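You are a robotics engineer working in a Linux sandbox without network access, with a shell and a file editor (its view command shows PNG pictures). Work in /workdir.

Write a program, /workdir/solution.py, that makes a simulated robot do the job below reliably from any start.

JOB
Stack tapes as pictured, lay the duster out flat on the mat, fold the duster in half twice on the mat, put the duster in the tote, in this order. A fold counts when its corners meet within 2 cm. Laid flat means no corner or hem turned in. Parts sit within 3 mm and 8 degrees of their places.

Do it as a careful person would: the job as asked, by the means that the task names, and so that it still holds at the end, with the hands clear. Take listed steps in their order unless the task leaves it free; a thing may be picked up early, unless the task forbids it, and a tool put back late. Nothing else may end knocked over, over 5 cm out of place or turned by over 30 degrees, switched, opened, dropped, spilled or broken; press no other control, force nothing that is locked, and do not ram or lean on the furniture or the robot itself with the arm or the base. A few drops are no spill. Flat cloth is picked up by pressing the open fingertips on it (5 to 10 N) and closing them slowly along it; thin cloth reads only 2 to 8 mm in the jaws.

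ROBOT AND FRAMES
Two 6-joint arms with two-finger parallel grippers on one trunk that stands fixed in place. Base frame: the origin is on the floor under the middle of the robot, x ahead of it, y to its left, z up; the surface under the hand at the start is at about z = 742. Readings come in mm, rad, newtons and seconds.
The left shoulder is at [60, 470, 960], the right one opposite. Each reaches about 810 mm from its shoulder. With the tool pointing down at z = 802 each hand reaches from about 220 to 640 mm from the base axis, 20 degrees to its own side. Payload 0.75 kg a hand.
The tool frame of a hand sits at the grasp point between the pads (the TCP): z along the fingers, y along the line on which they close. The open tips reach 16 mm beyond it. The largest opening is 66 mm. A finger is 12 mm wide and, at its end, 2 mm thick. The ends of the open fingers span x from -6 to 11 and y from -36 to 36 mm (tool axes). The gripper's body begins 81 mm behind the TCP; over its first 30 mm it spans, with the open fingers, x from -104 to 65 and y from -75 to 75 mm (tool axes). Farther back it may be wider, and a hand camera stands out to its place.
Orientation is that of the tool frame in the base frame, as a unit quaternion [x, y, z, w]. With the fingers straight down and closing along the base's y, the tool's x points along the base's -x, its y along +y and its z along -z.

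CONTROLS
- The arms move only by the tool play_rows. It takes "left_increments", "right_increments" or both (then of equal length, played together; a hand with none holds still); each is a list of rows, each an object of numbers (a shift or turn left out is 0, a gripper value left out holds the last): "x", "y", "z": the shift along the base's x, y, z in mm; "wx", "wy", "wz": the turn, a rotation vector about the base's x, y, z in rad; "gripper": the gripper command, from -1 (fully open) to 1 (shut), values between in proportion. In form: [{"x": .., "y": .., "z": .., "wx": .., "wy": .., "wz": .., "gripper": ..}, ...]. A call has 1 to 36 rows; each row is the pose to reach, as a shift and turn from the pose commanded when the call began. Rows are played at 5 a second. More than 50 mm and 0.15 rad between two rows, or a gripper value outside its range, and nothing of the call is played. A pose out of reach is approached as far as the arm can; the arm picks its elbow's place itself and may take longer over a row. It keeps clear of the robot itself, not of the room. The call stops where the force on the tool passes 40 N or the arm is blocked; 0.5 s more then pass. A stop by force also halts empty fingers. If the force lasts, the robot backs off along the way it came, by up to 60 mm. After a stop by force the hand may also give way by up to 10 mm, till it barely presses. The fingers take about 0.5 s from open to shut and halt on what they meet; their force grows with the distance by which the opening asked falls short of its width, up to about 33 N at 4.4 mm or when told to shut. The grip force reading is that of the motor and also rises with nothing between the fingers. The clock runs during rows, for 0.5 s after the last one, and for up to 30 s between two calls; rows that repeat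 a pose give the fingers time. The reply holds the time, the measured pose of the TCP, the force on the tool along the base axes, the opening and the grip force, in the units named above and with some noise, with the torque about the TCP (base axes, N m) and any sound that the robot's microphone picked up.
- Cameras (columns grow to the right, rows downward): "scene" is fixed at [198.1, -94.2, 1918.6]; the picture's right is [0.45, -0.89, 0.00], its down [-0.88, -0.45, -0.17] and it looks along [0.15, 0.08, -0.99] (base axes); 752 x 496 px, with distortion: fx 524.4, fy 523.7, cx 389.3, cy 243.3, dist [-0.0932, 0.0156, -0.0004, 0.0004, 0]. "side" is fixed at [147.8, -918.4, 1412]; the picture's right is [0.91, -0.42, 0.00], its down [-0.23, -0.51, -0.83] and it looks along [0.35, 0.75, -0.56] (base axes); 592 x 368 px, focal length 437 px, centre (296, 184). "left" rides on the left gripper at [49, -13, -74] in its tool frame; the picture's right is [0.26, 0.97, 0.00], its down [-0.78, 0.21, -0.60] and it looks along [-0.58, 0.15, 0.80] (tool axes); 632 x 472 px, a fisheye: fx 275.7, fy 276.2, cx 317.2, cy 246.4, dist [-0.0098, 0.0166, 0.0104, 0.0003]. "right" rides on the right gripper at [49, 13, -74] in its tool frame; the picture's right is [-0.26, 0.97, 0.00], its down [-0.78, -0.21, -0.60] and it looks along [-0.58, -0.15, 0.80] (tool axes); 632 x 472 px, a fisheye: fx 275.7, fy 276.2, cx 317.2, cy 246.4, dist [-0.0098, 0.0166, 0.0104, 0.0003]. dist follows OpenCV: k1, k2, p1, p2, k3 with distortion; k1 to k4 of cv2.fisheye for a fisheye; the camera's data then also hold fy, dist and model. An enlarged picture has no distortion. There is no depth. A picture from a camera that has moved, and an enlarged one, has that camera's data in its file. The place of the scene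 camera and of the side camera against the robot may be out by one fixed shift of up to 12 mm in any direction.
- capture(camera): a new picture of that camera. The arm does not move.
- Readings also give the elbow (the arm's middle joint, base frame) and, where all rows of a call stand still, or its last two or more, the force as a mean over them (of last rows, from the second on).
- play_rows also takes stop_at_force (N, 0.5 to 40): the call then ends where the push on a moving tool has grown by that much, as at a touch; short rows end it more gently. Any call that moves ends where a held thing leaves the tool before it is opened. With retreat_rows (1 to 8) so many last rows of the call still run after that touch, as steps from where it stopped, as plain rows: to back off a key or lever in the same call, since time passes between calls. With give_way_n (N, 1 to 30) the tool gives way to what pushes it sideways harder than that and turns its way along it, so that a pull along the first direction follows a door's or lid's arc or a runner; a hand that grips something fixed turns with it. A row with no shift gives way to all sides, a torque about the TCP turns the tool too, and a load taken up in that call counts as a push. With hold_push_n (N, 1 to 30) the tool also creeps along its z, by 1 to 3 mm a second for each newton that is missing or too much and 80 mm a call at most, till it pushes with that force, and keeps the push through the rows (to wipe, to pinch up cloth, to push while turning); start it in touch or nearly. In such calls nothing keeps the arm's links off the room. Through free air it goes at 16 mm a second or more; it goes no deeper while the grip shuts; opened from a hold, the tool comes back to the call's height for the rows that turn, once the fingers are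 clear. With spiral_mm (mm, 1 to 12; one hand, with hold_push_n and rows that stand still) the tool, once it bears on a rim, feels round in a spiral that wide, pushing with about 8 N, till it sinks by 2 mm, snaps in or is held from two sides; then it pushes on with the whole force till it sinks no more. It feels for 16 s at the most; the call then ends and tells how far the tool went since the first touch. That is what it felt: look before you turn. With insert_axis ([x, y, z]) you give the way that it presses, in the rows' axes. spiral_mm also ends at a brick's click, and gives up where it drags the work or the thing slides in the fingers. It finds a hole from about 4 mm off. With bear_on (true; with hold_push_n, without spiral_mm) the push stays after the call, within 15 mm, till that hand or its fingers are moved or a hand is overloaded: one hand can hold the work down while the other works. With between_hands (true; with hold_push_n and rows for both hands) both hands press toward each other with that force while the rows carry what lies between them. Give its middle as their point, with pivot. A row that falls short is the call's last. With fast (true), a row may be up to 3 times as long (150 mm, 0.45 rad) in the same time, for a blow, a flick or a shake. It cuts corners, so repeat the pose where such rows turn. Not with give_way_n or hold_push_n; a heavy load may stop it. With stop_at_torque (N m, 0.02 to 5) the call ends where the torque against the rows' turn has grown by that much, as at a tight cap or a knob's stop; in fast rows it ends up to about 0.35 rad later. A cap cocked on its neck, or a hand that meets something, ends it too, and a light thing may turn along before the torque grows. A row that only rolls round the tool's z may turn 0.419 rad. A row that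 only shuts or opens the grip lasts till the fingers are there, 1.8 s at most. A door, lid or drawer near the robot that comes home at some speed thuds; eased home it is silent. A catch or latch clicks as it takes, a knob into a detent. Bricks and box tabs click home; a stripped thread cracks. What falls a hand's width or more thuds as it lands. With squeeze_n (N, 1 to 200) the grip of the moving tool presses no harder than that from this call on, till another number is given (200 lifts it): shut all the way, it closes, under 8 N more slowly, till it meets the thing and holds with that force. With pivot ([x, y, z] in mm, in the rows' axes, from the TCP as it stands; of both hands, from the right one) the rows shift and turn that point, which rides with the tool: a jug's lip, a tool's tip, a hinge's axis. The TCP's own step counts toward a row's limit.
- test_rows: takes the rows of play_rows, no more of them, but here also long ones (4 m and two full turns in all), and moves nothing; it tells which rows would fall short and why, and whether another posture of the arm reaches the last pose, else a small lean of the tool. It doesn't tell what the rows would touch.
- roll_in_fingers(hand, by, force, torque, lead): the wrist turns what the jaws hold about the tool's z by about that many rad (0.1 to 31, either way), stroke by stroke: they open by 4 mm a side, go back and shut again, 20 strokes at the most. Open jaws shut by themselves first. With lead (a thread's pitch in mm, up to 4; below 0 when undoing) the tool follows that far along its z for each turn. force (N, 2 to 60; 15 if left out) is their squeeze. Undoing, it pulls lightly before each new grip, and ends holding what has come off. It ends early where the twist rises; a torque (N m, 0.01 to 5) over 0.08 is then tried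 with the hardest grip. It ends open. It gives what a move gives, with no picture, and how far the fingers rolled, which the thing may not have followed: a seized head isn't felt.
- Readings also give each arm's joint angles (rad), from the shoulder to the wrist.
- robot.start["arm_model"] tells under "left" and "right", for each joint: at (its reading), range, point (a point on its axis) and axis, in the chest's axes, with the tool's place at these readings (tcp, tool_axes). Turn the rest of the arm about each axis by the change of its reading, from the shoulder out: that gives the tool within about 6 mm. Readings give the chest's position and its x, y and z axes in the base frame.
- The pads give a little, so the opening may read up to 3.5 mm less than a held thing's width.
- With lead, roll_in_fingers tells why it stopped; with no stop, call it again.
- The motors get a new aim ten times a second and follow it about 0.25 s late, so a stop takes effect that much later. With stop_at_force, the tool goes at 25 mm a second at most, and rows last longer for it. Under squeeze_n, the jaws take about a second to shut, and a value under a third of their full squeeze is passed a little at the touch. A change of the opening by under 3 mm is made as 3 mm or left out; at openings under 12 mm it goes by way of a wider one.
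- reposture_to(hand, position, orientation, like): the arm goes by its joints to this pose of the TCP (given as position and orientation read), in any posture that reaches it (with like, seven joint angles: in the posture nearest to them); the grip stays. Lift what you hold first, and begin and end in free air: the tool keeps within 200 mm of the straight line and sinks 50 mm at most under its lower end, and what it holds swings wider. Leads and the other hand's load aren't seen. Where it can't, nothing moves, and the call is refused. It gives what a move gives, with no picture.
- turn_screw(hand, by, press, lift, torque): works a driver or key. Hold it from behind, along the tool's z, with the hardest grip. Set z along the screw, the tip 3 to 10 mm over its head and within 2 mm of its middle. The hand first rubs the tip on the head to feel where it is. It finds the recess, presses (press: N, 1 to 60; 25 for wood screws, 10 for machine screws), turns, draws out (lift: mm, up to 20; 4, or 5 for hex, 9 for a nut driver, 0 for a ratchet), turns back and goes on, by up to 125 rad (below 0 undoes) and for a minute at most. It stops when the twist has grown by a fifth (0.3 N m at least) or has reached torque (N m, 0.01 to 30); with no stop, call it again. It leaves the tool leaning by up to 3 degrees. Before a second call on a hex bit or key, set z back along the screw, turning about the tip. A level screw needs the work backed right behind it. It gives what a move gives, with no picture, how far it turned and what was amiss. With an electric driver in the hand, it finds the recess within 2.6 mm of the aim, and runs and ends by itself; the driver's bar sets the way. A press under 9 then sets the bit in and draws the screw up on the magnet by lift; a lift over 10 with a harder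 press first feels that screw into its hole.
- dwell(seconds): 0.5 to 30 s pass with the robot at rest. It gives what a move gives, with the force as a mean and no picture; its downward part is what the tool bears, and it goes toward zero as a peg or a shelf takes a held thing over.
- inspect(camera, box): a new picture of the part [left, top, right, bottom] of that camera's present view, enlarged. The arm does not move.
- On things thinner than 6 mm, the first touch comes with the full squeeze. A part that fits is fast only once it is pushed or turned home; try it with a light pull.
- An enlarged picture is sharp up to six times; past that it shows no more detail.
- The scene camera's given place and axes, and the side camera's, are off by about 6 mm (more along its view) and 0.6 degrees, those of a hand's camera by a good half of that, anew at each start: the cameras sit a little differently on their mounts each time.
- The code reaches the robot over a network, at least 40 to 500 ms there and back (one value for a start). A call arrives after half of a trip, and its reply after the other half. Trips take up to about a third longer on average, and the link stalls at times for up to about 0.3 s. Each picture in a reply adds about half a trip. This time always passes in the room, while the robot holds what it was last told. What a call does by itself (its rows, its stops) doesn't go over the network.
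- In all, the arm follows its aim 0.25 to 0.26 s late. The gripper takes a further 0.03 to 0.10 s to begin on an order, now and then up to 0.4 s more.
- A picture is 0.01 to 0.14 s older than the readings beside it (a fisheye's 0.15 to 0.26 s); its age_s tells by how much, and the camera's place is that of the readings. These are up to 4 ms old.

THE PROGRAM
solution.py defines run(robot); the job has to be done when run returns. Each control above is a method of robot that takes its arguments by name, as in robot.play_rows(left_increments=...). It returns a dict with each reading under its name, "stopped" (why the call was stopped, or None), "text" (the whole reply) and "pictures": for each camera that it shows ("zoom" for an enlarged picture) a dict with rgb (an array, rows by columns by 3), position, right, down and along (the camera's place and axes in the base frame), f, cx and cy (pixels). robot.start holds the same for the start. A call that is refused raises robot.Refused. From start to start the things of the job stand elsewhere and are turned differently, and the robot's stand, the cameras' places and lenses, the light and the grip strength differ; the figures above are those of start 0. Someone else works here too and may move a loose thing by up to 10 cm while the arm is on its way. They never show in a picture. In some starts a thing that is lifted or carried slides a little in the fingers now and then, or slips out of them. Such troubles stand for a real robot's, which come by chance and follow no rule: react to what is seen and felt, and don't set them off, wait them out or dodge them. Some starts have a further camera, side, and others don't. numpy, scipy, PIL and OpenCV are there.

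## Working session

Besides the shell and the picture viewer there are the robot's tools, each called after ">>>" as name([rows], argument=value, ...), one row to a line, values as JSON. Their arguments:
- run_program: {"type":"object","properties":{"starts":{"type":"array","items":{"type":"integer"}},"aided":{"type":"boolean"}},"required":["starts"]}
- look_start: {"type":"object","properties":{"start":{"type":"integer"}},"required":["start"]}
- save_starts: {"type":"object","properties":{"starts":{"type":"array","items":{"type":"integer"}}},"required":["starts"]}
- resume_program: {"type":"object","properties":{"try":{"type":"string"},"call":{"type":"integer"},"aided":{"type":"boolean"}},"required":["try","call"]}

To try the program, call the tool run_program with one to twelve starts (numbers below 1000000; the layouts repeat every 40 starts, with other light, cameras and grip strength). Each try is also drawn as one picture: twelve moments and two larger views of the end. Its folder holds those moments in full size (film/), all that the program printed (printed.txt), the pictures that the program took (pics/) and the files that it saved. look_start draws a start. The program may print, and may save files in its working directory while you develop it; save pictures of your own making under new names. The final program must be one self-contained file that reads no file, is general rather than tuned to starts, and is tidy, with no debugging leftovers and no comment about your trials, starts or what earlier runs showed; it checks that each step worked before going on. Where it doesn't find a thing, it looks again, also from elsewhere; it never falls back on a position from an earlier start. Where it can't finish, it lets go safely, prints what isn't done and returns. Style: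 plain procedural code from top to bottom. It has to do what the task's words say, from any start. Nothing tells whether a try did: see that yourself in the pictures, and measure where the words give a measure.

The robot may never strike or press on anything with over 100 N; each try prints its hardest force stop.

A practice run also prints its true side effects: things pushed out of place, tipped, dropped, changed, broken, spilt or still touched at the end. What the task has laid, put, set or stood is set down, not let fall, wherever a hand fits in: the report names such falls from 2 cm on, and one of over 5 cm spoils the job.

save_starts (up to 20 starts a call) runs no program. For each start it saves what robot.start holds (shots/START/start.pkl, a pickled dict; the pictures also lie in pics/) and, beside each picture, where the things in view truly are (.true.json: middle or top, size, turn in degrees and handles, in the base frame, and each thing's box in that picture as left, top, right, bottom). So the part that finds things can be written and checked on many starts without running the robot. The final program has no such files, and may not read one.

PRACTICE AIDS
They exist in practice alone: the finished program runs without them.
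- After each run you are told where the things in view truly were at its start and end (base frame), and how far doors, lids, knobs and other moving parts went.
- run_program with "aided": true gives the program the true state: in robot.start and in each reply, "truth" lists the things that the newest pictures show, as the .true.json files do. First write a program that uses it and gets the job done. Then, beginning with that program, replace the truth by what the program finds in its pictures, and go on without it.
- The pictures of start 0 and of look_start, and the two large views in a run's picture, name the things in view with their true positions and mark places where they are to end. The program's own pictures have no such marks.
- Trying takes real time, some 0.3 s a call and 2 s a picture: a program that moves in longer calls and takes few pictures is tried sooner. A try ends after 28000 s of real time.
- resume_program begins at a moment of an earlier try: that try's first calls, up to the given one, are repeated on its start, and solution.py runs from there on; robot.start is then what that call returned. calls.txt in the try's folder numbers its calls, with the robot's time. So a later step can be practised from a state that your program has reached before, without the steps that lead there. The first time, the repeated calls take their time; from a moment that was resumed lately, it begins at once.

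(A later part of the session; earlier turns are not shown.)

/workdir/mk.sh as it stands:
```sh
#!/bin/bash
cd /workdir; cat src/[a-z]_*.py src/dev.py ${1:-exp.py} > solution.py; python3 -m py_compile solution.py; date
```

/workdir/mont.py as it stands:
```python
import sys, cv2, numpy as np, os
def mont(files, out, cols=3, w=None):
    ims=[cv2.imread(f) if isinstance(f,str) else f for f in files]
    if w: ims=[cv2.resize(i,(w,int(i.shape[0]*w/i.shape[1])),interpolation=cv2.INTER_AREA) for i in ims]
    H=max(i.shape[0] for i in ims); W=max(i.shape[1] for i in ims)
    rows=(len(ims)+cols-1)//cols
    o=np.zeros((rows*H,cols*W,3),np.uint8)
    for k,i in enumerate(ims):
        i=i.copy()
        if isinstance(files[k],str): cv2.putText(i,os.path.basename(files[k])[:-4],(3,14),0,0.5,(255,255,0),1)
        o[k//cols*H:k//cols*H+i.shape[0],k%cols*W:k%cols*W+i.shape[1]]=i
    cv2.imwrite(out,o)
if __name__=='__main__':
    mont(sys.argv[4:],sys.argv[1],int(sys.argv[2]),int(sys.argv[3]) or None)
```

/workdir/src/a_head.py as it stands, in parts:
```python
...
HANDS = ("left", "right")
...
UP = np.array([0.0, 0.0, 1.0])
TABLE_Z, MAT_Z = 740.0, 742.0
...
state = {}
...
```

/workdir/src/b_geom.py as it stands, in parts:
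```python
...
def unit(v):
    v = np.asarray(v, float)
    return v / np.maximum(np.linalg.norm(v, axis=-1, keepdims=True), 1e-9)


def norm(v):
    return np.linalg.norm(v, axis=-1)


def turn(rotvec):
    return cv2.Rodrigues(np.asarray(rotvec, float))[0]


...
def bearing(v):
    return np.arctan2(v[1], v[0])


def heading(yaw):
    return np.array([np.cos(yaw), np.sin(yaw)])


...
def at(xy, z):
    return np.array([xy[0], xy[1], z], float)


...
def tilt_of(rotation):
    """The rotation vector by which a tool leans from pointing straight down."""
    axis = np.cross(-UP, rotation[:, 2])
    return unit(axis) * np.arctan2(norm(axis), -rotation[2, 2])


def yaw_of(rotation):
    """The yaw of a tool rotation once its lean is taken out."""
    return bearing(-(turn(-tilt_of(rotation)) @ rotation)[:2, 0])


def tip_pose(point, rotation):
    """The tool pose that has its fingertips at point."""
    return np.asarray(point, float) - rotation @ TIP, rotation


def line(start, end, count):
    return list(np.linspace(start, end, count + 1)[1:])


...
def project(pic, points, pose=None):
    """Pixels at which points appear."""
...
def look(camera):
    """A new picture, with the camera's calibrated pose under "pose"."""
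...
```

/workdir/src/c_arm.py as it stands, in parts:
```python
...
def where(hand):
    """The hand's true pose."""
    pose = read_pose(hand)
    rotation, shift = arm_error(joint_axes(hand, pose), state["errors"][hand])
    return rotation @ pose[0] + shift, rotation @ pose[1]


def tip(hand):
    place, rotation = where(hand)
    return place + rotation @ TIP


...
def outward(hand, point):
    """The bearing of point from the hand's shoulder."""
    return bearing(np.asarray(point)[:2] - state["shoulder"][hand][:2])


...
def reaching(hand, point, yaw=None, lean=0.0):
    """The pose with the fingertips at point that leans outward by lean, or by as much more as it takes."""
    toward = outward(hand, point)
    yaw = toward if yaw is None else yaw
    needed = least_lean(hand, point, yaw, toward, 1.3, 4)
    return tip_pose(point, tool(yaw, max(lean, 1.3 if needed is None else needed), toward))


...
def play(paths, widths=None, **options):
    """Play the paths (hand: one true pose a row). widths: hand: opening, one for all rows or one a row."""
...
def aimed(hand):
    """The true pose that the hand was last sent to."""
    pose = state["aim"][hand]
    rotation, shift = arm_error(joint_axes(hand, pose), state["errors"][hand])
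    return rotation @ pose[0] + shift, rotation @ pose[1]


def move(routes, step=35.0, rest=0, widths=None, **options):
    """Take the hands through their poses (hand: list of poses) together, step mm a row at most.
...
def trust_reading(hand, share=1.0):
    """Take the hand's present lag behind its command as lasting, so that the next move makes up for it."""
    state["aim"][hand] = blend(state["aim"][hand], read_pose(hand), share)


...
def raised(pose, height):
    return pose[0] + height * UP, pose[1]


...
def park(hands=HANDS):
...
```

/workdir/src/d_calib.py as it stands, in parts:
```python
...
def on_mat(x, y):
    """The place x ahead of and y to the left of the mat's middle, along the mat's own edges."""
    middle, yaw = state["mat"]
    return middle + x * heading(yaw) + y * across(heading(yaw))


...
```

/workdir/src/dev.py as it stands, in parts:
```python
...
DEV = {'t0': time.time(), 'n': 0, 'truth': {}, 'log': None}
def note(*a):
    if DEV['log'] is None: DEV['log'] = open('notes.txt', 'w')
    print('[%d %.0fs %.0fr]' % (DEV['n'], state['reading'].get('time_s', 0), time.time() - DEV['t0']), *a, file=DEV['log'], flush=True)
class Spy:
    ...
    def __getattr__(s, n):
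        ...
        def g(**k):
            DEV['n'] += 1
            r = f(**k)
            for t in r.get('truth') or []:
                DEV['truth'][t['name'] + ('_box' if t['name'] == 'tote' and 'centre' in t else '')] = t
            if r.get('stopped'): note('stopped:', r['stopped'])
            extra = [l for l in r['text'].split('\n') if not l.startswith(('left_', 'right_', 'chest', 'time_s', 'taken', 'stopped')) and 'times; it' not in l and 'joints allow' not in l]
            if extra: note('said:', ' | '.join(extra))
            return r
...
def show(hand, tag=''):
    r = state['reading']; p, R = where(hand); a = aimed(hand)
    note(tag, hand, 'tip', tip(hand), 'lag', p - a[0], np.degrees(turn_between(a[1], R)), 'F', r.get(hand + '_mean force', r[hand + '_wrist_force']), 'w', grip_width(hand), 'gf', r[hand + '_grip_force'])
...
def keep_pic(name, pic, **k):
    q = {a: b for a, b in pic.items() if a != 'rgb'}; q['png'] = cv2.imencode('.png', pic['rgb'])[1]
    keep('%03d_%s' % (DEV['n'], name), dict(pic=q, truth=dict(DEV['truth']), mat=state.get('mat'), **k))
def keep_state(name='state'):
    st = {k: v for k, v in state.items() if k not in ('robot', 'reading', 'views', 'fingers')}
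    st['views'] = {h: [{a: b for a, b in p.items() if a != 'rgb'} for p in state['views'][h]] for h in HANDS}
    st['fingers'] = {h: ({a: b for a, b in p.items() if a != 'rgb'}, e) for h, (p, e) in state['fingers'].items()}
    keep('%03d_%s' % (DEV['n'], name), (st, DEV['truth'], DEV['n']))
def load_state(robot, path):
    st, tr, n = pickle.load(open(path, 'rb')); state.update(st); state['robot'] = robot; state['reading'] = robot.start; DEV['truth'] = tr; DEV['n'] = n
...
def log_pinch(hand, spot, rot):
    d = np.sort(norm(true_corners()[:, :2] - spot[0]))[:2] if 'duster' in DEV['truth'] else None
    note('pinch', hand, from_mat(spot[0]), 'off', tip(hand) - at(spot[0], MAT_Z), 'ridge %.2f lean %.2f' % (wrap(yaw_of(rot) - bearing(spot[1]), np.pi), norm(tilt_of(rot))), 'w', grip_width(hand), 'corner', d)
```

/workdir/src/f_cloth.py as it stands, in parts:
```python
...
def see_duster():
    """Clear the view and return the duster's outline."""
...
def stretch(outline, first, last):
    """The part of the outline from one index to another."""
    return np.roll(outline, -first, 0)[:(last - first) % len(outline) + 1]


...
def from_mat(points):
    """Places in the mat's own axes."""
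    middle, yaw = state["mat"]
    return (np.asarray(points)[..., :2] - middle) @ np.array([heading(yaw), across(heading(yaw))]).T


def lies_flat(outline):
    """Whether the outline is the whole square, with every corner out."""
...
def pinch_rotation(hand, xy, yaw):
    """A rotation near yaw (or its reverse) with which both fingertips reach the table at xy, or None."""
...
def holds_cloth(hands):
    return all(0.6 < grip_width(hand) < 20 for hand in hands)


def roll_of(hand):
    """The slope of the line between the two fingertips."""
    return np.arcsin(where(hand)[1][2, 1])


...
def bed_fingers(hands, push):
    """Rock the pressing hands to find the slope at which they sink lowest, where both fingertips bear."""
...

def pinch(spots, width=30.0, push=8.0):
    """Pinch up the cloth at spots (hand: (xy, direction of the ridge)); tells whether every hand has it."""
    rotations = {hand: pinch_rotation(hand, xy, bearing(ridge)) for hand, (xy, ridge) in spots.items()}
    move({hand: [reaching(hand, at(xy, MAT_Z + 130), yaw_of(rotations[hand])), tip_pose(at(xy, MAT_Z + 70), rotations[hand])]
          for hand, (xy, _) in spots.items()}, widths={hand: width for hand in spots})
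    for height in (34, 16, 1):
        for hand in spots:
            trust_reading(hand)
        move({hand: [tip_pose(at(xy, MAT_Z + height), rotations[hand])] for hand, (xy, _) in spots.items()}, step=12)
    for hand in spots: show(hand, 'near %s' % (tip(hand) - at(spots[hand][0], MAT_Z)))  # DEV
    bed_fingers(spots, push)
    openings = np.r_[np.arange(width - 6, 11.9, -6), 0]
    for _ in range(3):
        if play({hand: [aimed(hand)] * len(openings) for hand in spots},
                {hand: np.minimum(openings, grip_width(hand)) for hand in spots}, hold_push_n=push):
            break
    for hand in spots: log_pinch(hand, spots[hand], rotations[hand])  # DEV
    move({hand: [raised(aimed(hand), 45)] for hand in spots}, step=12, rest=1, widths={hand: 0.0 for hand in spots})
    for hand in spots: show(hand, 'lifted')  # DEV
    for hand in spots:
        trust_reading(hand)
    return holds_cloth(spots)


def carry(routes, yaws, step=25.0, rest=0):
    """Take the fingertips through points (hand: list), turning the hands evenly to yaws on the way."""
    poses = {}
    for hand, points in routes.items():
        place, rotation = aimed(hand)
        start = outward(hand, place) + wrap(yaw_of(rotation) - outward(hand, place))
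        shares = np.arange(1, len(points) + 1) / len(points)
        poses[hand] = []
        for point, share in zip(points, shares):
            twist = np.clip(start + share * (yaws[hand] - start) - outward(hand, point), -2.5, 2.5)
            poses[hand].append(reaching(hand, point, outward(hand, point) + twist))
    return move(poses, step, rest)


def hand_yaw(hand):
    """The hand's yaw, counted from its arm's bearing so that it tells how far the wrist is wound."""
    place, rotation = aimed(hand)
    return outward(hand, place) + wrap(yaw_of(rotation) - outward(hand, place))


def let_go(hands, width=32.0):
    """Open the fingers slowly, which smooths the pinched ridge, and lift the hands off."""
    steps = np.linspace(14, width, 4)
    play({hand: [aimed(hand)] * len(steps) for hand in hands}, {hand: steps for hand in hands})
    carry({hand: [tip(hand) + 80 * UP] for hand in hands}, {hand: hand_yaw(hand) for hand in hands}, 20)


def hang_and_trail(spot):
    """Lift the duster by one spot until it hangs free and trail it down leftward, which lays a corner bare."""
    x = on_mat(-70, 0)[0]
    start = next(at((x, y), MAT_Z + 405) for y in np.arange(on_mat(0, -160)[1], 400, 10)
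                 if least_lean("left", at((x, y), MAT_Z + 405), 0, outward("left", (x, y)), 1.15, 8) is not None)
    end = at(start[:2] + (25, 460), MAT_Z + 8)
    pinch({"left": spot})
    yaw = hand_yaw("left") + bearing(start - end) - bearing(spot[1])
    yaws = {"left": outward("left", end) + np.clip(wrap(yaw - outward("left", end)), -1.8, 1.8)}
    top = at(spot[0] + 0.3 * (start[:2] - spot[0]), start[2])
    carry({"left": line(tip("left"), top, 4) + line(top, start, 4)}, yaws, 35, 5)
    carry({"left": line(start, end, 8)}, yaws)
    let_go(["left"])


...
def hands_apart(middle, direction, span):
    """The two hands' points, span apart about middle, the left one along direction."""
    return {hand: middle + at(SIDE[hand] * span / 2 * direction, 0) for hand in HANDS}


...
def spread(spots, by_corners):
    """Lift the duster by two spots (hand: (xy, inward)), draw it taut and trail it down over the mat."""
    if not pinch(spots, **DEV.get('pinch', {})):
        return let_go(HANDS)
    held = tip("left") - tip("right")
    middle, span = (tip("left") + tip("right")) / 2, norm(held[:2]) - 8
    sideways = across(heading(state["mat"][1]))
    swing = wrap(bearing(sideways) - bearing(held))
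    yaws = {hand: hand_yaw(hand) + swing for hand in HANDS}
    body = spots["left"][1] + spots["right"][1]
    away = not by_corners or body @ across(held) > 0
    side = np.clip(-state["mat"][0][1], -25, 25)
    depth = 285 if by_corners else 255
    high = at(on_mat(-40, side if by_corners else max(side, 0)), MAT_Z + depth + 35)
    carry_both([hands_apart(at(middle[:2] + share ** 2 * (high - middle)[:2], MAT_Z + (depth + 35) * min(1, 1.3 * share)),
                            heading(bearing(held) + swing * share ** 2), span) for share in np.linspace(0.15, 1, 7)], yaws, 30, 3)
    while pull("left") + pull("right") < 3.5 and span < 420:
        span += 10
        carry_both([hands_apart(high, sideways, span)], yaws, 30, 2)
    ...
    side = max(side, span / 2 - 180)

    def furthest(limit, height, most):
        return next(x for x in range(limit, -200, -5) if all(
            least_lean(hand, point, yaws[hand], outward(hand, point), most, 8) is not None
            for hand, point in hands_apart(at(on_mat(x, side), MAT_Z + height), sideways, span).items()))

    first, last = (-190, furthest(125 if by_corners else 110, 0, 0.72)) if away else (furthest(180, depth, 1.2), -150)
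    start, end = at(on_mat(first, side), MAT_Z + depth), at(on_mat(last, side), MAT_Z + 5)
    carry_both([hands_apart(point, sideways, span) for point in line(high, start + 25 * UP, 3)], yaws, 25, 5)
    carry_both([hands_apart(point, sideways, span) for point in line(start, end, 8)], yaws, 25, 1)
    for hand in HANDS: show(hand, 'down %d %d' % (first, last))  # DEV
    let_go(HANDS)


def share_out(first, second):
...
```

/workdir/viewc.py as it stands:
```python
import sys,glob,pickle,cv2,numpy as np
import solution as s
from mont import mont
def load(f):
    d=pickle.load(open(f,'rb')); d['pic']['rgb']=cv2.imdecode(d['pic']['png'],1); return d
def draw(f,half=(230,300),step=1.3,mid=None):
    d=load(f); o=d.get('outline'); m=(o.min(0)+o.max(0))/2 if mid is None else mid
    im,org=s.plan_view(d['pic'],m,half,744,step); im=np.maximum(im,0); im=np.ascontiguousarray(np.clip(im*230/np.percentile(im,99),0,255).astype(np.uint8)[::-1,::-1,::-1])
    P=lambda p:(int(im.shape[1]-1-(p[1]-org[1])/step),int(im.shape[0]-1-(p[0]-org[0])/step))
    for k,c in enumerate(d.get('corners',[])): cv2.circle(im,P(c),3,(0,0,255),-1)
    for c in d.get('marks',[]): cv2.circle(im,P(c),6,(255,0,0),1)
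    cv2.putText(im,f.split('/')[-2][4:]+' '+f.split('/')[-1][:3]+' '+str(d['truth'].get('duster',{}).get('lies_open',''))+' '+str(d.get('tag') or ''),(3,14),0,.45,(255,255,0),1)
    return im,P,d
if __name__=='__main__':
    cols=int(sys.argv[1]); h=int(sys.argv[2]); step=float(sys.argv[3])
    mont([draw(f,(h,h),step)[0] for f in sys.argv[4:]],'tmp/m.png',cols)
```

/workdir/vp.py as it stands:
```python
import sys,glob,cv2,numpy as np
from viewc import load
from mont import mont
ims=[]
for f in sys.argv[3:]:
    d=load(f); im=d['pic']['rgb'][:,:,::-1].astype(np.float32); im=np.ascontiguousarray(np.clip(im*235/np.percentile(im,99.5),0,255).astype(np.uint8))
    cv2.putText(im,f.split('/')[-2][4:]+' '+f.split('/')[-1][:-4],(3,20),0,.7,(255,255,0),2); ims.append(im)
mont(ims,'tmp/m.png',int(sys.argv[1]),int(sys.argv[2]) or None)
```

View /workdir/tmp/m.png

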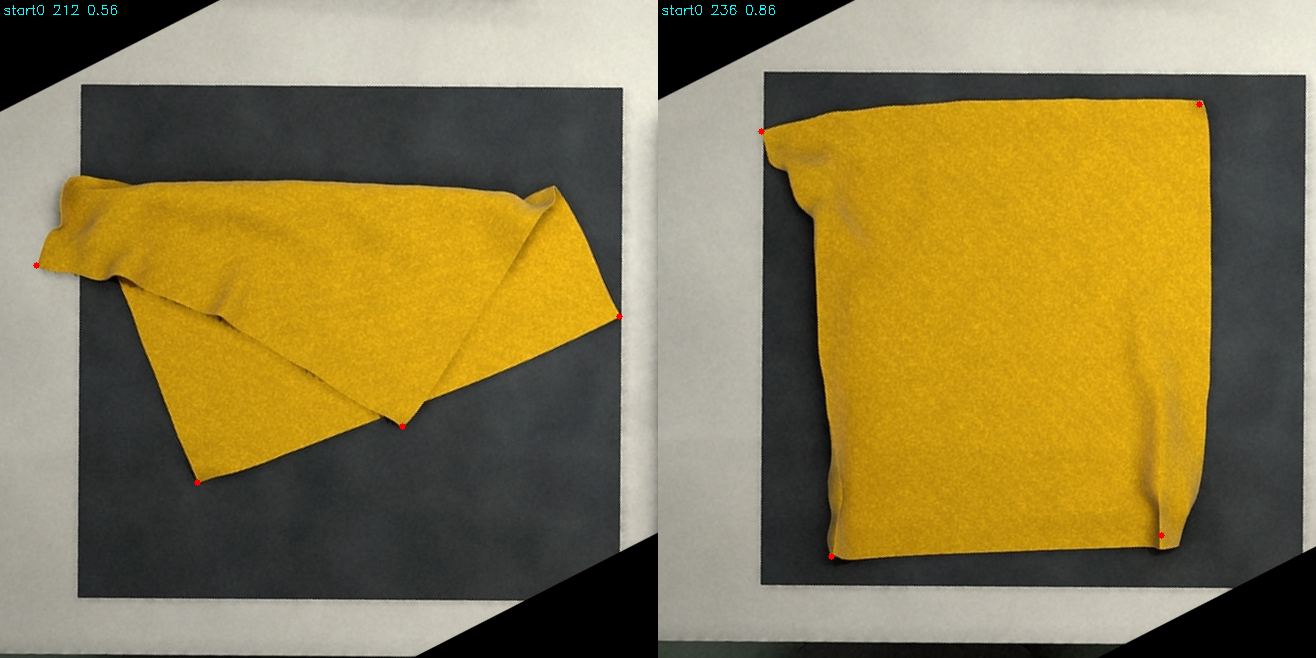

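```bash
cd /workdir && python3 vp.py 1 1100 runs/017_start0/236_cloth.pkl; python3 - <<'E'
import cv2
a=cv2.imread('/workdir/tmp/m.png'); b=cv2.imread('/workdir/runs/017_start0/film.png'); print(a.shape,b.shape)
E
ls runs/017_start0/film
```

```text
(726, 1100, 3) (1000, 1280, 3)
00_333s.png
01_333s.png
02_333s.png
03_333s.png
04_356s.png
05_356s.png
06_379s.png
07_379s.png
08_385s.png
09_385s.png
10_386s.png
11_386s.png
```

View /workdir/tmp/m.png

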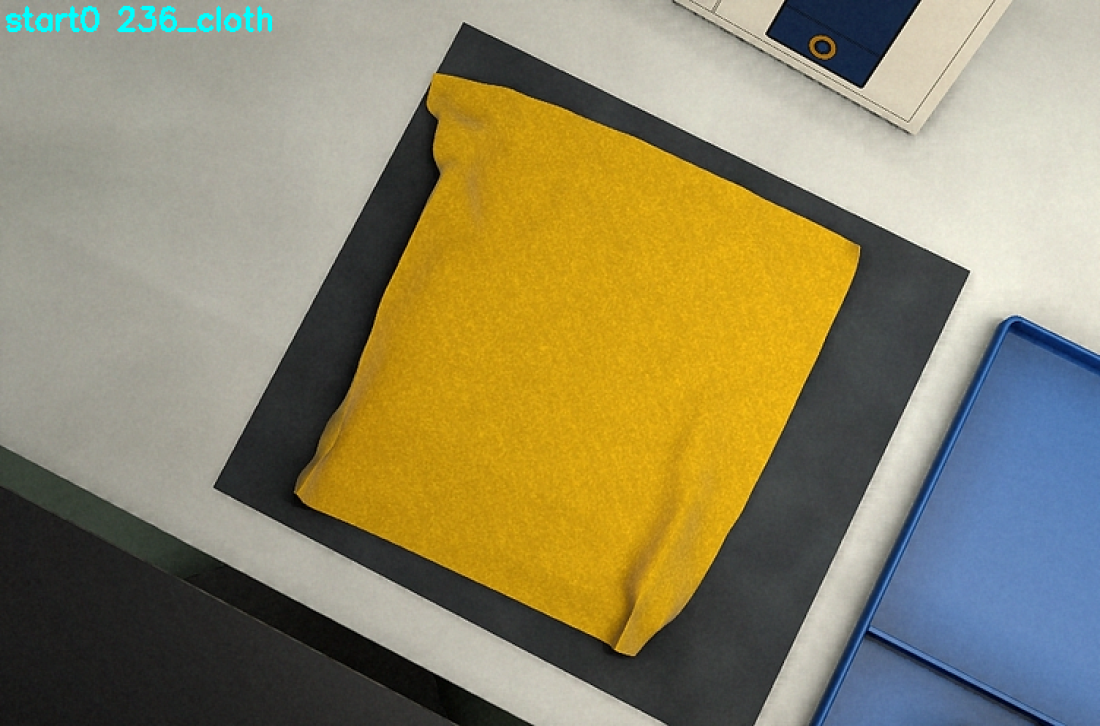

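```bash
cd /workdir && python3 - <<'E'
p='src/f_cloth.py'; s=open(p).read()
old=s[s.index('def pinch(spots'):s.index('def carry(routes')]
new='''def touch_down(spots, width):
    """Lower the fingertips, width apart, onto spots (hand: (xy, direction across which they close))."""
    rotations = {hand: pinch_rotation(hand, xy, bearing(ridge)) for hand, (xy, ridge) in spots.items()}
    move({hand: [reaching(hand, at(xy, MAT_Z + 130), yaw_of(rotations[hand])), tip_pose(at(xy, MAT_Z + 70), rotations[hand])]
          for hand, (xy, _) in spots.items()}, widths={hand: width for hand in spots})
    for height in (34, 16, 1):
        for hand in spots:
            trust_reading(hand)
        move({hand: [tip_pose(at(xy, MAT_Z + height), rotations[hand])] for hand, (xy, _) in spots.items()}, step=12)
    for hand in spots: show(hand, 'near %s' % (tip(hand) - at(spots[hand][0], MAT_Z)))  # DEV


def lift_off(hands, height=45.0):
    """Take the push off the hands and raise them clear."""
    move({hand: [raised(aimed(hand), height)] for hand in hands}, step=12, rest=1)
    for hand in hands:
        trust_reading(hand)


def pinch(spots, width=54.0, push=8.0):
    """Pinch up the cloth at spots (hand: (xy, direction of the ridge)); tells whether every hand has it."""
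    touch_down(spots, width)
    bed_fingers(spots, push)
    openings = np.r_[np.arange(width - 6, 11.9, -6), 0]
    play({hand: [aimed(hand)] * len(openings) for hand in spots}, {hand: openings for hand in spots})
    for hand in spots: log_pinch(hand, spots[hand], where(hand)[1])  # DEV
    lift_off(spots)
    for hand in spots: show(hand, 'lifted')  # DEV
    return holds_cloth(spots)


def stroke(lines, push=3.0, width=24.0):
    """Slide the pressing fingertips along lines (hand: (from, to))."""
    touch_down({hand: (start, heading(outward(hand, start))) for hand, (start, _) in lines.items()}, width)
    play({hand: [aimed(hand)] * 5 for hand in lines}, hold_push_n=push)
    count = int(max(norm(end - start) for start, end in lines.values()) / 8) + 1
    paths = {hand: [reaching(hand, at(xy, tip(hand)[2]), yaw_of(aimed(hand)[1]), norm(tilt_of(aimed(hand)[1])) - 0.02)
                    for xy in line(tip(hand)[:2], end, count)] for hand, (_, end) in lines.items()}
    play(paths, hold_push_n=push)
    for hand in lines: show(hand, 'stroked %s' % (tip(hand)[:2] - lines[hand][1]))  # DEV
    lift_off(lines)


'''
s=s.replace(old,new)
open(p,'w').write(s)
E
cat > exp.py <<'E'
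@guarded
def run(robot):
    load_state(robot, '/workdir/runs/017_start0/236_state.pkl')
    stroke({'right': (on_mat(-100, -60), on_mat(-100, -120)), 'left': (on_mat(40, 60), on_mat(40, 0))})
    o = see_duster(); lies_flat(o)
    stroke({'right': (on_mat(-120, -100), on_mat(-120, -200)), 'left': (on_mat(-120, 60), on_mat(-120, 160))})
    o = see_duster(); lies_flat(o)
    stroke({'right': (on_mat(-100, -80), on_mat(-100, -10)), 'left': (on_mat(40, 20), on_mat(40, 90))})
    o = see_duster(); lies_flat(o)
E
./mk.sh
```

```text
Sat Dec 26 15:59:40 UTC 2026
```

>>> resume_program(try="017_start0", call=236, aided=true)

```text
start 0: the program ran to its end; ended at 441 s after 30 calls; force stops 0; side effects: none; picture: runs/018_start0/film.png
truly, at the start (base frame, mm): black tape roll middle [372.0, 129.0, 749.0], turned 34.0 degrees; red tape roll middle [277.0, 145.0, 749.0], turned 92.0 degrees; green tape roll middle [330.0, 399.0, 749.0], turned 91.0 degrees; yellow tape roll middle [356.0, 279.0, 749.0], turned -162.0 degrees; duster middle [538.0, 201.0, 758.0], its own corners [[592.0, 240.0, 741.0], [631.0, 174.0, 754.0], [463.0, 193.0, 741.0], [465.0, 296.0, 741.0]], 26% lying open; mat top [418.0, -118.0, 742.0], turned -90.0 degrees; tote top [463.0, -453.0, 744.0], turned -90.0 degrees
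truly, at the end (base frame, mm): black tape roll middle [303.0, -454.0, 753.0], turned -43.0 degrees; red tape roll middle [302.0, -454.0, 772.0], turned 24.0 degrees; green tape roll middle [303.0, -454.0, 791.0], turned -19.0 degrees; yellow tape roll middle [303.0, -453.0, 810.0], turned 106.0 degrees; duster middle [415.0, -80.0, 747.0], its own corners [[265.0, -220.0, 743.0], [568.0, -204.0, 753.0], [554.0, 45.0, 743.0], [257.0, 37.0, 743.0]], 77% lying open; mat top [418.0, -118.0, 742.0], turned -90.0 degrees; tote top [463.0, -453.0, 744.0], turned -90.0 degrees; tote middle [418.0, -453.0, 782.0], turned -90.0 degrees; wire hank middle [295.0, -931.0, 753.0], turned 90.0 degrees
```

```bash
cd /workdir && cut -c1-200 runs/018_start0/notes.txt; python3 viewc.py 3 230 0.9 runs/018_start0/*_cloth.pkl
```

```text
[240 394s 109r] near [-2.5 -3.1  3.4] right tip [ 316.2 -184.7  745.4] lag [-2.4 -3.   2.3] [-0.4  0.5  0. ] F [-10.0, -9.9, 17.8] w 24.1 gf 0.6
[240 394s 109r] near [-0.1  0.1  4.3] left tip [459.4 -62.5 746.3] lag [-0.1  0.   3.3] [-0.1 -0.2 -0.1] F [-2.2, 2.4, 5.8] w 24.1 gf 0.2
[242 397s 118r] stroked [ 2.4 17.5] right tip [ 320.8 -224.1  745.8] lag [0. 0. 0.] [0. 0. 0.] F [3.5, 9.7, 6.5] w 24.1 gf 0.3
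[242 397s 118r] stroked [-1.7  4.4] left tip [ 457.5 -118.1  749. ] lag [0. 0. 0.] [0. 0. 0.] F [0.6, -1.3, 1.8] w 24.1 gf 0.1
[246 403s 126r] cloth open 0.92 0.83 [[-141, -131, 743], [158, -115, 753], [133, 161, 743], [-155, 133, 743]]
[246 403s 126r] flat? open 0.922 sides [288.3 278.9 315.4 266.5] gaps [0.9 3.6 8.  5. ] stray 20.3 at [[-156.0, 133.0], [-149.0, -146.0], [166.0, -123.0], [132.0, 141.0]]
[250 411s 134r] stopped: stopped in row 2 (right hand): the arm was blocked (hand on the other arm); the commanded pose is now the measured one
[250 411s 134r] said: stops so far: 1
[250 412s 134r] near [  6.2 -14.9   3.4] right tip [ 304.7 -236.4  745.4] lag [0. 0. 0.] [0. 0. 0.] F [0.4, 0.3, 5.6] w 23.8 gf 0.1
[250 412s 134r] near [12.6  1.6 10.9] left tip [312.2 -59.9 752.9] lag [0. 0. 0.] [0. 0. 0.] F [-3.8, 9.0, 0.0] w 23.8 gf 0.1
[251 412s 138r] said: stops so far: 1
[252 413s 147r] said: stops so far: 1
[252 417s 147r] stroked [3.1 8.5] right tip [ 301.  -313.   744.2] lag [0. 0. 0.] [0. 0. 0.] F [5.6, 6.7, 2.4] w 24.8 gf 1.7
[252 417s 147r] stroked [ -3.6 -15.6] left tip [296.6  22.9 745.2] lag [0. 0. 0.] [0. 0. 0.] F [2.8, -12.0, 7.3] w 23.8 gf 0.0
[253 417s 150r] said: stops so far: 1
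[254 419s 152r] said: stops so far: 1
[256 422s 154r] cloth open 0.99 0.89 [[-146, -128, 743], [155, -118, 753], [134, 162, 743], [-161, 155, 743]]
[256 422s 154r] flat? open 0.987 sides [291.5 307.8 314.2 282. ] gaps [ 9.1  6.3 15.8 10. ] stray 19.0 at [[-163.0, 164.0], [-153.0, -144.0], [161.0, -137.0], [128.0, 143.0]]
[257 422s 157r] said: stops so far: 1
[258 427s 159r] said: stops so far: 1
[259 429s 160r] said: stops so far: 1
[260 430s 162r] said: stops so far: 1
[260 431s 162r] near [-2.  -1.   3.4] right tip [ 316.7 -202.6  745.4] lag [-1.9 -1.   2.3] [-0.2  0.3 -0.4] F [-4.9, -6.5, 14.6] w 23.8 gf 0.4
[260 431s 162r] near [-0.6  0.4  4.9] left tip [ 458.7 -102.1  746.9] lag [-0.5  0.4  3.9] [0.1 0.1 0. ] F [-9.0, 14.2, 8.9] w 23.8 gf 0.1
[261 431s 166r] said: stops so far: 1
[262 432s 173r] said: stops so far: 1
[262 435s 173r] stroked [ 9.1 -8.3] right tip [ 328.2 -140.   746.8] lag [0. 0. 0.] [0. 0. 0.] F [-6.3, -14.6, 7.0] w 23.8 gf 0.0
[262 435s 173r] stroked [  0.2 -18.7] left tip [459.9 -51.2 746.8] lag [0. 0. 0.] [0. 0. 0.] F [6.0, -8.0, 6.8] w 24.8 gf 2.7
[263 435s 177r] stopped: stopped in row 3 (left hand): the held thing left the tool; the commanded pose is now the measured one
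[263 435s 177r] said: stops so far: 1
[264 436s 181r] said: stops so far: 1
[266 440s 183r] cloth open 0.86 0.77 [[-153, -102, 743], [150, -86, 753], [136, 163, 743], [-161, 155, 743]]
[266 440s 183r] flat? open 0.859 sides [312.5 269.9 300.  238.8] gaps [ 6.9  5.5  4.9 10.9] stray 15.2 at [[-163.0, 161.0], [-145.0, -108.0], [154.0, -92.0], [149.0, 147.0]]
```

View /workdir/tmp/m.png

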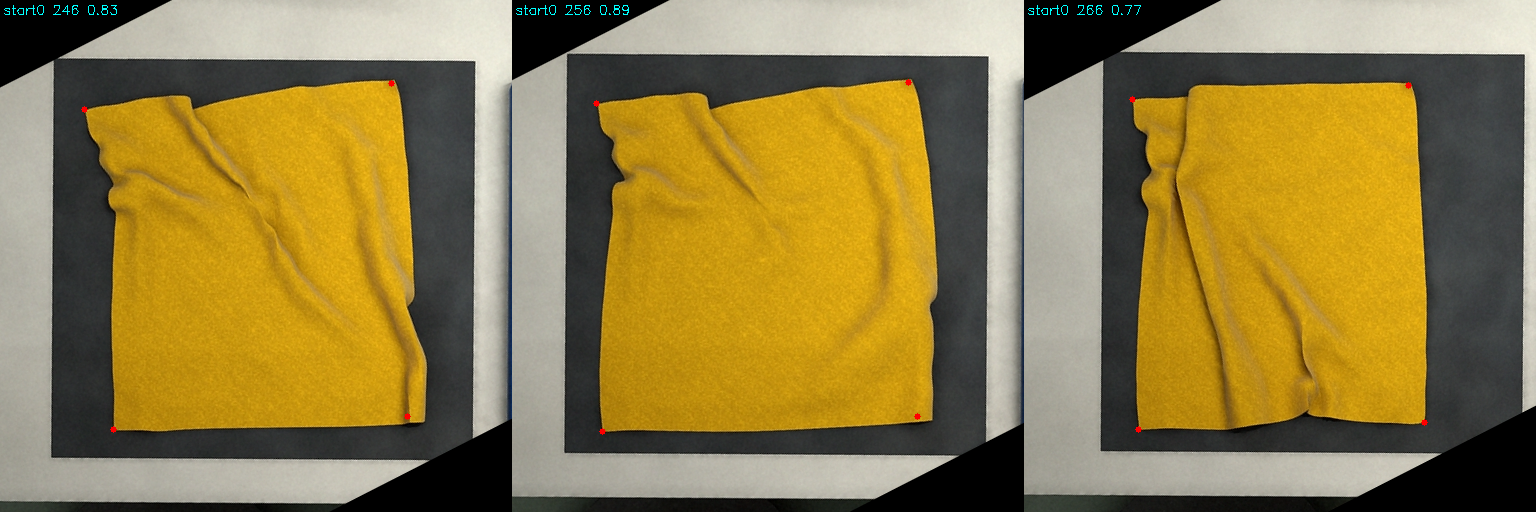

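```bash
cd /workdir && sed -i "s/and 'joints allow' not in l\]/and 'joints allow' not in l and 'stops so far' not in l]/" src/dev.py && cat > exp.py <<'E'
def snap(hand, point, tag, size=90):
    pic = look(hand); c = project(pic, point)[0]
    box = [int(max(0, c[0] - size)), int(max(0, c[1] - size * .75)), int(min(631, c[0] + size)), int(min(471, c[1] + size * .75))]
    keep_pic('p_' + tag, dict(state['robot'].inspect(camera=hand, box=box)['pictures']['zoom']))
@guarded
def run(robot):
    load_state(robot, '/workdir/runs/017_start0/236_state.pkl')
    p = at(on_mat(100, 165), MAT_Z)
    move({'left': [reaching('left', at(on_mat(80, 190), MAT_Z + 60), None, 0.6)]}, rest=2); snap('left', p, 'a', 130)
    move({'left': [reaching('left', at(on_mat(60, 260), MAT_Z + 25), None, 1.0)]}, rest=2); snap('left', p, 'b', 110)
    park()
    p = at(on_mat(150, -116), MAT_Z)
    move({'right': [reaching('right', at(on_mat(120, -150), MAT_Z + 60), None, 0.6)]}, rest=2); snap('right', p, 'c', 130)
    move({'right': [reaching('right', at(on_mat(110, -175), MAT_Z + 45), None, 1.0)]}, rest=2); snap('right', p, 'd', 110)
E
./mk.sh
```

```text
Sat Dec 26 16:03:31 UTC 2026
```

>>> resume_program(try="017_start0", call=236)

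```text
start 0: the program ran to its end; ended at 403 s after 13 calls; force stops 0; side effects: none; picture: runs/019_start0/film.png
truly, at the start (base frame, mm): black tape roll middle [372.0, 129.0, 749.0], turned 34.0 degrees; red tape roll middle [277.0, 145.0, 749.0], turned 92.0 degrees; green tape roll middle [330.0, 399.0, 749.0], turned 91.0 degrees; yellow tape roll middle [356.0, 279.0, 749.0], turned -162.0 degrees; duster middle [538.0, 201.0, 758.0], its own corners [[592.0, 240.0, 741.0], [631.0, 174.0, 754.0], [463.0, 193.0, 741.0], [465.0, 296.0, 741.0]], 26% lying open; mat top [418.0, -118.0, 742.0], turned -90.0 degrees; tote top [463.0, -453.0, 744.0], turned -90.0 degrees
truly, at the end (base frame, mm): black tape roll middle [303.0, -454.0, 753.0], turned -43.0 degrees; red tape roll middle [302.0, -454.0, 772.0], turned 24.0 degrees; green tape roll middle [303.0, -453.0, 791.0], turned -19.0 degrees; yellow tape roll middle [303.0, -452.0, 810.0], turned 106.0 degrees; duster middle [418.0, -94.0, 746.0], its own corners [[274.0, -209.0, 743.0], [576.0, -234.0, 753.0], [555.0, 73.0, 743.0], [258.0, 22.0, 743.0]], 86% lying open; mat top [418.0, -118.0, 742.0], turned -90.0 degrees; tote top [463.0, -453.0, 744.0], turned -90.0 degrees; tote middle [418.0, -453.0, 782.0], turned -90.0 degrees; tote leaflet middle [774.0, -32.0, 873.0], turned -94.0 degrees
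```

```bash
cd /workdir && cut -c1-200 runs/019_start0/notes.txt; python3 vp.py 2 640 runs/019_start0/*_p_*.pkl
```

```text
cut: runs/019_start0/notes.txt: No such file or directory
```

View /workdir/tmp/m.png

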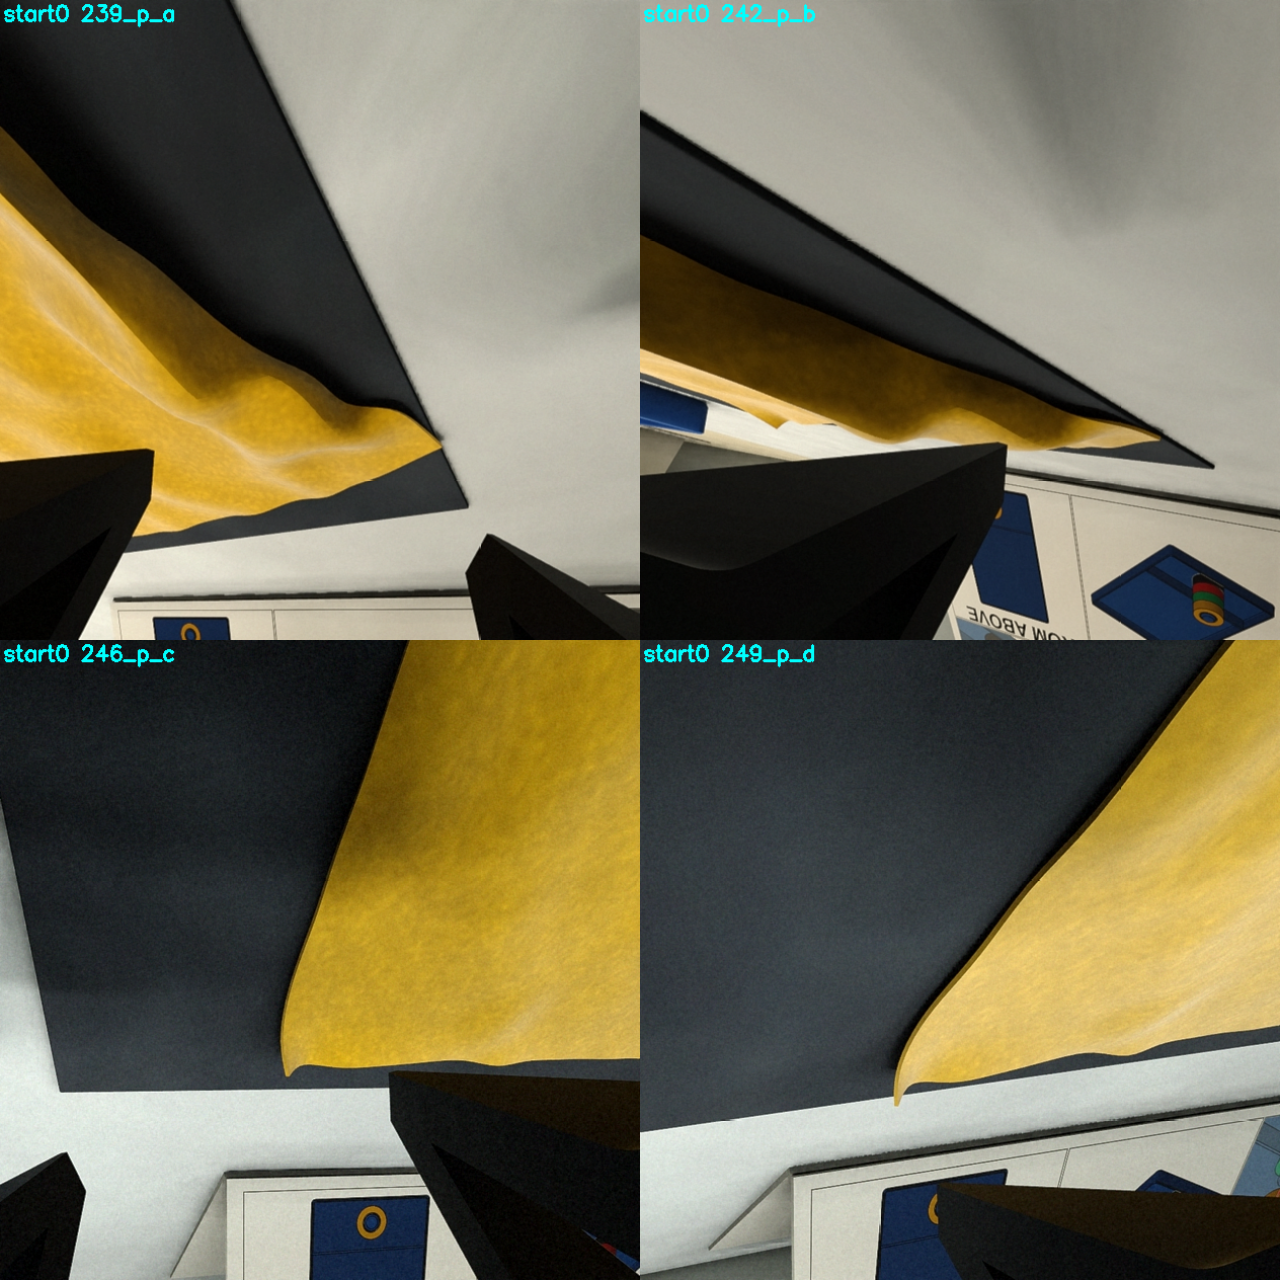

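```bash
cd /workdir && python3 - <<'E'
p='src/f_cloth.py'; s=open(p).read()
s=s.replace('''    for hand in HANDS: show(hand, 'down %d %d' % (first, last))  # DEV
    let_go(HANDS)
''','''    for hand in HANDS: show(hand, 'down %d %d' % (first, last))  # DEV
    keep_state('down')  # DEV
    set_down(hands_apart(end, sideways, span), **DEV.get('set', {}))
''').replace("at(on_mat(last, side), MAT_Z + 5)","at(on_mat(last, side), MAT_Z + 8)")
s=s.replace('''def hang_and_trail(spot):''','''def set_down(points, width=42.0, push=3.0, slide=None):
    """Press the pinched cloth on the mat at points (hand: xy), smooth the pleat out by opening, and lift off."""
    rotations = {hand: pinch_rotation(hand, xy[:2], hand_yaw(hand)) for hand, xy in points.items()}
    rotations = {hand: rotation if rotation[:, 1] @ aimed(hand)[1][:, 1] > 0 else rotation @ turn(np.pi * UP) for hand, rotation in rotations.items()}
    for height in (6, 0):
        for hand in points:
            trust_reading(hand)
        move({hand: [tip_pose(at(xy, MAT_Z + height), rotations[hand])] for hand, xy in points.items()}, step=10)
    play({hand: [aimed(hand)] * 5 for hand in points}, hold_push_n=push)
    for hand in points: show(hand, 'set %s roll %.1f' % (tip(hand)[:2] - points[hand][:2], np.degrees(roll_of(hand))))  # DEV
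    openings = np.linspace(12, width, 6)
    slide = np.zeros(2) if slide is None else slide
    play({hand: [(aimed(hand)[0] + at(slide * opening / width, 0), aimed(hand)[1]) for opening in openings] for hand in points},
         {hand: openings for hand in points})
    lift_off(points, 60)


def hang_and_trail(spot):''')
open(p,'w').write(s)
E
cat > exp.py <<'E'
def corner_frame(outline, index):
    a, b = stretch(outline, index - 45, index - 8), stretch(outline, index + 8, index + 45)
    da, db = unit(a[0] - a[-1]), unit(b[-1] - b[0])
    t = np.linalg.solve(np.column_stack([da, -db]), b.mean(0) - a.mean(0))
    return a.mean(0) + t[0] * da, da, db
@guarded
def run(robot):
    load_state(robot, '/workdir/runs/010_start0/210_state.pkl')
    o = see_duster()
    cl, al, bl = corner_frame(o, norm(o - on_mat(-102, 104)).argmin())
    cr, ar, br = corner_frame(o, norm(o - on_mat(13, -191)).argmin())
    note(from_mat(cl), al, bl, from_mat(cr), ar, br)
    MODE = 'cap'
    if MODE == 'cap':
        sp = {'left': (cl + 20 * (al + bl), unit(al + bl)), 'right': (cr + 20 * (ar + br), unit(ar + br))}
        DEV['pinch'] = dict(width=42.); DEV['set'] = dict(width=42.)
    else:
        sp = {'left': (cl + 33 * al + 11 * bl, bl + 0.01 * al), 'right': (cr + 11 * ar + 33 * br, ar + 0.01 * br)}
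        DEV['pinch'] = dict(width=42.); DEV['set'] = dict(width=44., slide=np.array([-21., 0]))
        DEV['away'] = False
    spread(sp, True)
    o = see_duster(); lies_flat(o)
E
sed -i 's/    away = not by_corners or body @ across(held) > 0/    away = DEV.get("away", not by_corners or body @ across(held) > 0)/' src/f_cloth.py; ./mk.sh
```

```text
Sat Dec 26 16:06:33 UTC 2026
```

>>> resume_program(try="010_start0", call=210, aided=true)

```text
start 0: the program ran to its end; ended at 365 s after 18 calls; force stops 0; side effects: none; picture: runs/020_start0/film.png
truly, at the start (base frame, mm): black tape roll middle [372.0, 129.0, 749.0], turned 34.0 degrees; red tape roll middle [277.0, 145.0, 749.0], turned 92.0 degrees; green tape roll middle [330.0, 399.0, 749.0], turned 91.0 degrees; yellow tape roll middle [356.0, 279.0, 749.0], turned -162.0 degrees; duster middle [538.0, 201.0, 758.0], its own corners [[592.0, 240.0, 741.0], [631.0, 174.0, 754.0], [463.0, 193.0, 741.0], [465.0, 296.0, 741.0]], 26% lying open; mat top [418.0, -118.0, 742.0], turned -90.0 degrees; tote top [463.0, -453.0, 744.0], turned -90.0 degrees
truly, at the end (base frame, mm): black tape roll middle [303.0, -454.0, 753.0], turned -43.0 degrees; red tape roll middle [302.0, -454.0, 772.0], turned 24.0 degrees; green tape roll middle [303.0, -453.0, 791.0], turned -19.0 degrees; yellow tape roll middle [303.0, -452.0, 810.0], turned 106.0 degrees; duster middle [457.0, -98.0, 747.0], its own corners [[424.0, -308.0, 759.0], [362.0, -161.0, 743.0], [472.0, 104.0, 741.0], [314.0, -21.0, 743.0]], 54% lying open; mat top [418.0, -118.0, 742.0], turned -90.0 degrees; tote top [463.0, -453.0, 744.0], turned -90.0 degrees; tote middle [418.0, -453.0, 782.0], turned -90.0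 degrees; wire hank middle [295.0, -931.0, 753.0], turned 90.0 degrees
```

```bash
cd /workdir && sed -i "s/MODE = 'cap'/MODE = 'par'/" exp.py && ./mk.sh
```

```text
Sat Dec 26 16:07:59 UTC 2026
```

>>> resume_program(try="010_start0", call=210, aided=true)

```text
start 0: the program ran to its end; ended at 387 s after 28 calls; force stops 0; side effects: none; picture: runs/021_start0/film.png
truly, at the start (base frame, mm): black tape roll middle [372.0, 129.0, 749.0], turned 34.0 degrees; red tape roll middle [277.0, 145.0, 749.0], turned 92.0 degrees; green tape roll middle [330.0, 399.0, 749.0], turned 91.0 degrees; yellow tape roll middle [356.0, 279.0, 749.0], turned -162.0 degrees; duster middle [538.0, 201.0, 758.0], its own corners [[592.0, 240.0, 741.0], [631.0, 174.0, 754.0], [463.0, 193.0, 741.0], [465.0, 296.0, 741.0]], 26% lying open; mat top [418.0, -118.0, 742.0], turned -90.0 degrees; tote top [463.0, -453.0, 744.0], turned -90.0 degrees
truly, at the end (base frame, mm): black tape roll middle [303.0, -454.0, 753.0], turned -43.0 degrees; red tape roll middle [302.0, -454.0, 772.0], turned 24.0 degrees; green tape roll middle [303.0, -453.0, 791.0], turned -19.0 degrees; yellow tape roll middle [303.0, -452.0, 810.0], turned 106.0 degrees; duster middle [386.0, -91.0, 745.0], its own corners [[274.0, -252.0, 743.0], [538.0, -239.0, 751.0], [537.0, 70.0, 743.0], [262.0, 52.0, 743.0]], 89% lying open; mat top [418.0, -118.0, 742.0], turned -90.0 degrees; tote top [463.0, -453.0, 744.0], turned -90.0 degrees; tote middle [418.0, -453.0, 782.0], turned -90.0 degrees; wire hank middle [295.0, -931.0, 753.0], turned 90.0 degrees
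```

```bash
cd /workdir && for r in 020 021; do cut -c1-190 runs/${r}_start0/notes.txt | grep -v "got\|near\|lifted"; done; python3 viewc.py 2 230 0.7 $(ls runs/020_start0/*_cloth.pkl | tail -1) $(ls runs/021_start0/*_cloth.pkl | tail -1)
```

```text
[212 333s 2r] cloth open 0.61 0.56 [[19, -189, 743], [-59, -37, 743], [52, 220, 741], [-99, 106, 743]]
[212 333s 2r] [-99.7 105.8] [0.9 0.4] [ 0.3 -1. ] [  18.3 -189.4] [-0.4  0.9] [0.9 0.4]
[219 346s 19r] bed {'left': ([3.9, -3.5, 0.3], 745.95, 746.05), 'right': ([3.5, -3.1, -0.0], 746.73, 746.57)}
[222 356s 42r] pinch left [-75.5  94.9] off [ 0.8 -3.8  2.8] ridge 0.00 lean 0.02 w 1.4 corner [ 27.  136.1]
[222 356s 42r] pinch right [  27.9 -163. ] off [-0.3  2.   3.7] ridge 0.00 lean 0.01 w 2.9 corner [ 26.8 149.5]
[228 365s 56r] cloth open 0.59 0.54 [[6, -190, 759], [-56, -43, 743], [54, 222, 741], [-104, 97, 743]]
[228 365s 56r] flat? open 0.593 sides [252.5 284.7 107.3 366.3] gaps [ 4.2  3.6  9.5 27.7] stray 26.1 at [[-97.0, 88.0], [8.0, -176.0], [109.0, -138.0], [113.0, 228.0]]
[212 333s 2r] cloth open 0.61 0.56 [[19, -189, 743], [-59, -37, 743], [52, 220, 741], [-99, 106, 743]]
[212 333s 2r] [-99.7 105.8] [0.9 0.4] [ 0.3 -1. ] [  18.3 -189.4] [-0.4  0.9] [0.9 0.4]
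[219 346s 19r] bed {'left': ([3.3, -3.1, 0.5], 745.72, 746.0), 'right': ([3.6, -3.0, 0.1], 746.82, 746.72)}
[222 356s 43r] pinch left [-66.3 108.8] off [-6.1 -3.7  2.5] ridge -0.01 lean 0.01 w 2.9 corner [ 22.7 147.9]
[222 356s 43r] pinch right [  43.6 -165.8] off [-1.5 -0.1  3.2] ridge -0.00 lean 0.01 w 2.5 corner [ 18.4 163.1]
[228 366s 70r] taut 332 305.9 pull 2.9 4.2 2.9 2.2 away False swing -0.36
[230 375s 93r] down 180 -150 left tip [272.1  53.9 763.4] lag [ 1.9 -1.1 13.4] [-0.3  0.2 -0. ] F [2.7, -7.0, -1.6] w 2.9 gf 5.1
[230 375s 93r] down 180 -150 right tip [ 280.2 -245.6  767.4] lag [11.2  2.  17.4] [ 0.3 -2.  -0.4] F [1.5, 1.0, 3.7] w 2.2 gf 22.4
[233 379s 100r] set [ 0.3 -0.2] roll 0.5 left tip [270.7  55.  745.1] lag [0. 0. 0.] [0. 0. 0.] F [-0.96, 2.01, 6.71] w 2.9 gf 5.1
[233 379s 100r] set [-6.6 -0.7] roll -0.7 right tip [ 261.7 -248.4  746.8] lag [0. 0. 0.] [0. 0. 0.] F [1.83, 4.51, 2.97] w 2.2 gf 22.2
[234 379s 102r] said: left hand out of reach, approached as far as the arm can: row 3 (row 3: the arm would meet the robot's body; short by 6.0 mm and 0.0 rad)
[238 386s 108r] cloth open 1.00 0.89 [[-144, -134, 743], [120, -121, 751], [119, 188, 743], [-156, 170, 743]]
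[238 386s 108r] flat? open 0.996 sides [278.7 317.1 289.8 308.1] gaps [0.4 1.3 3.5 1.9] stray 12.6 at [[-157.0, 183.0], [-165.0, -134.0], [125.0, -124.0], [122.0, 184.0]]
```

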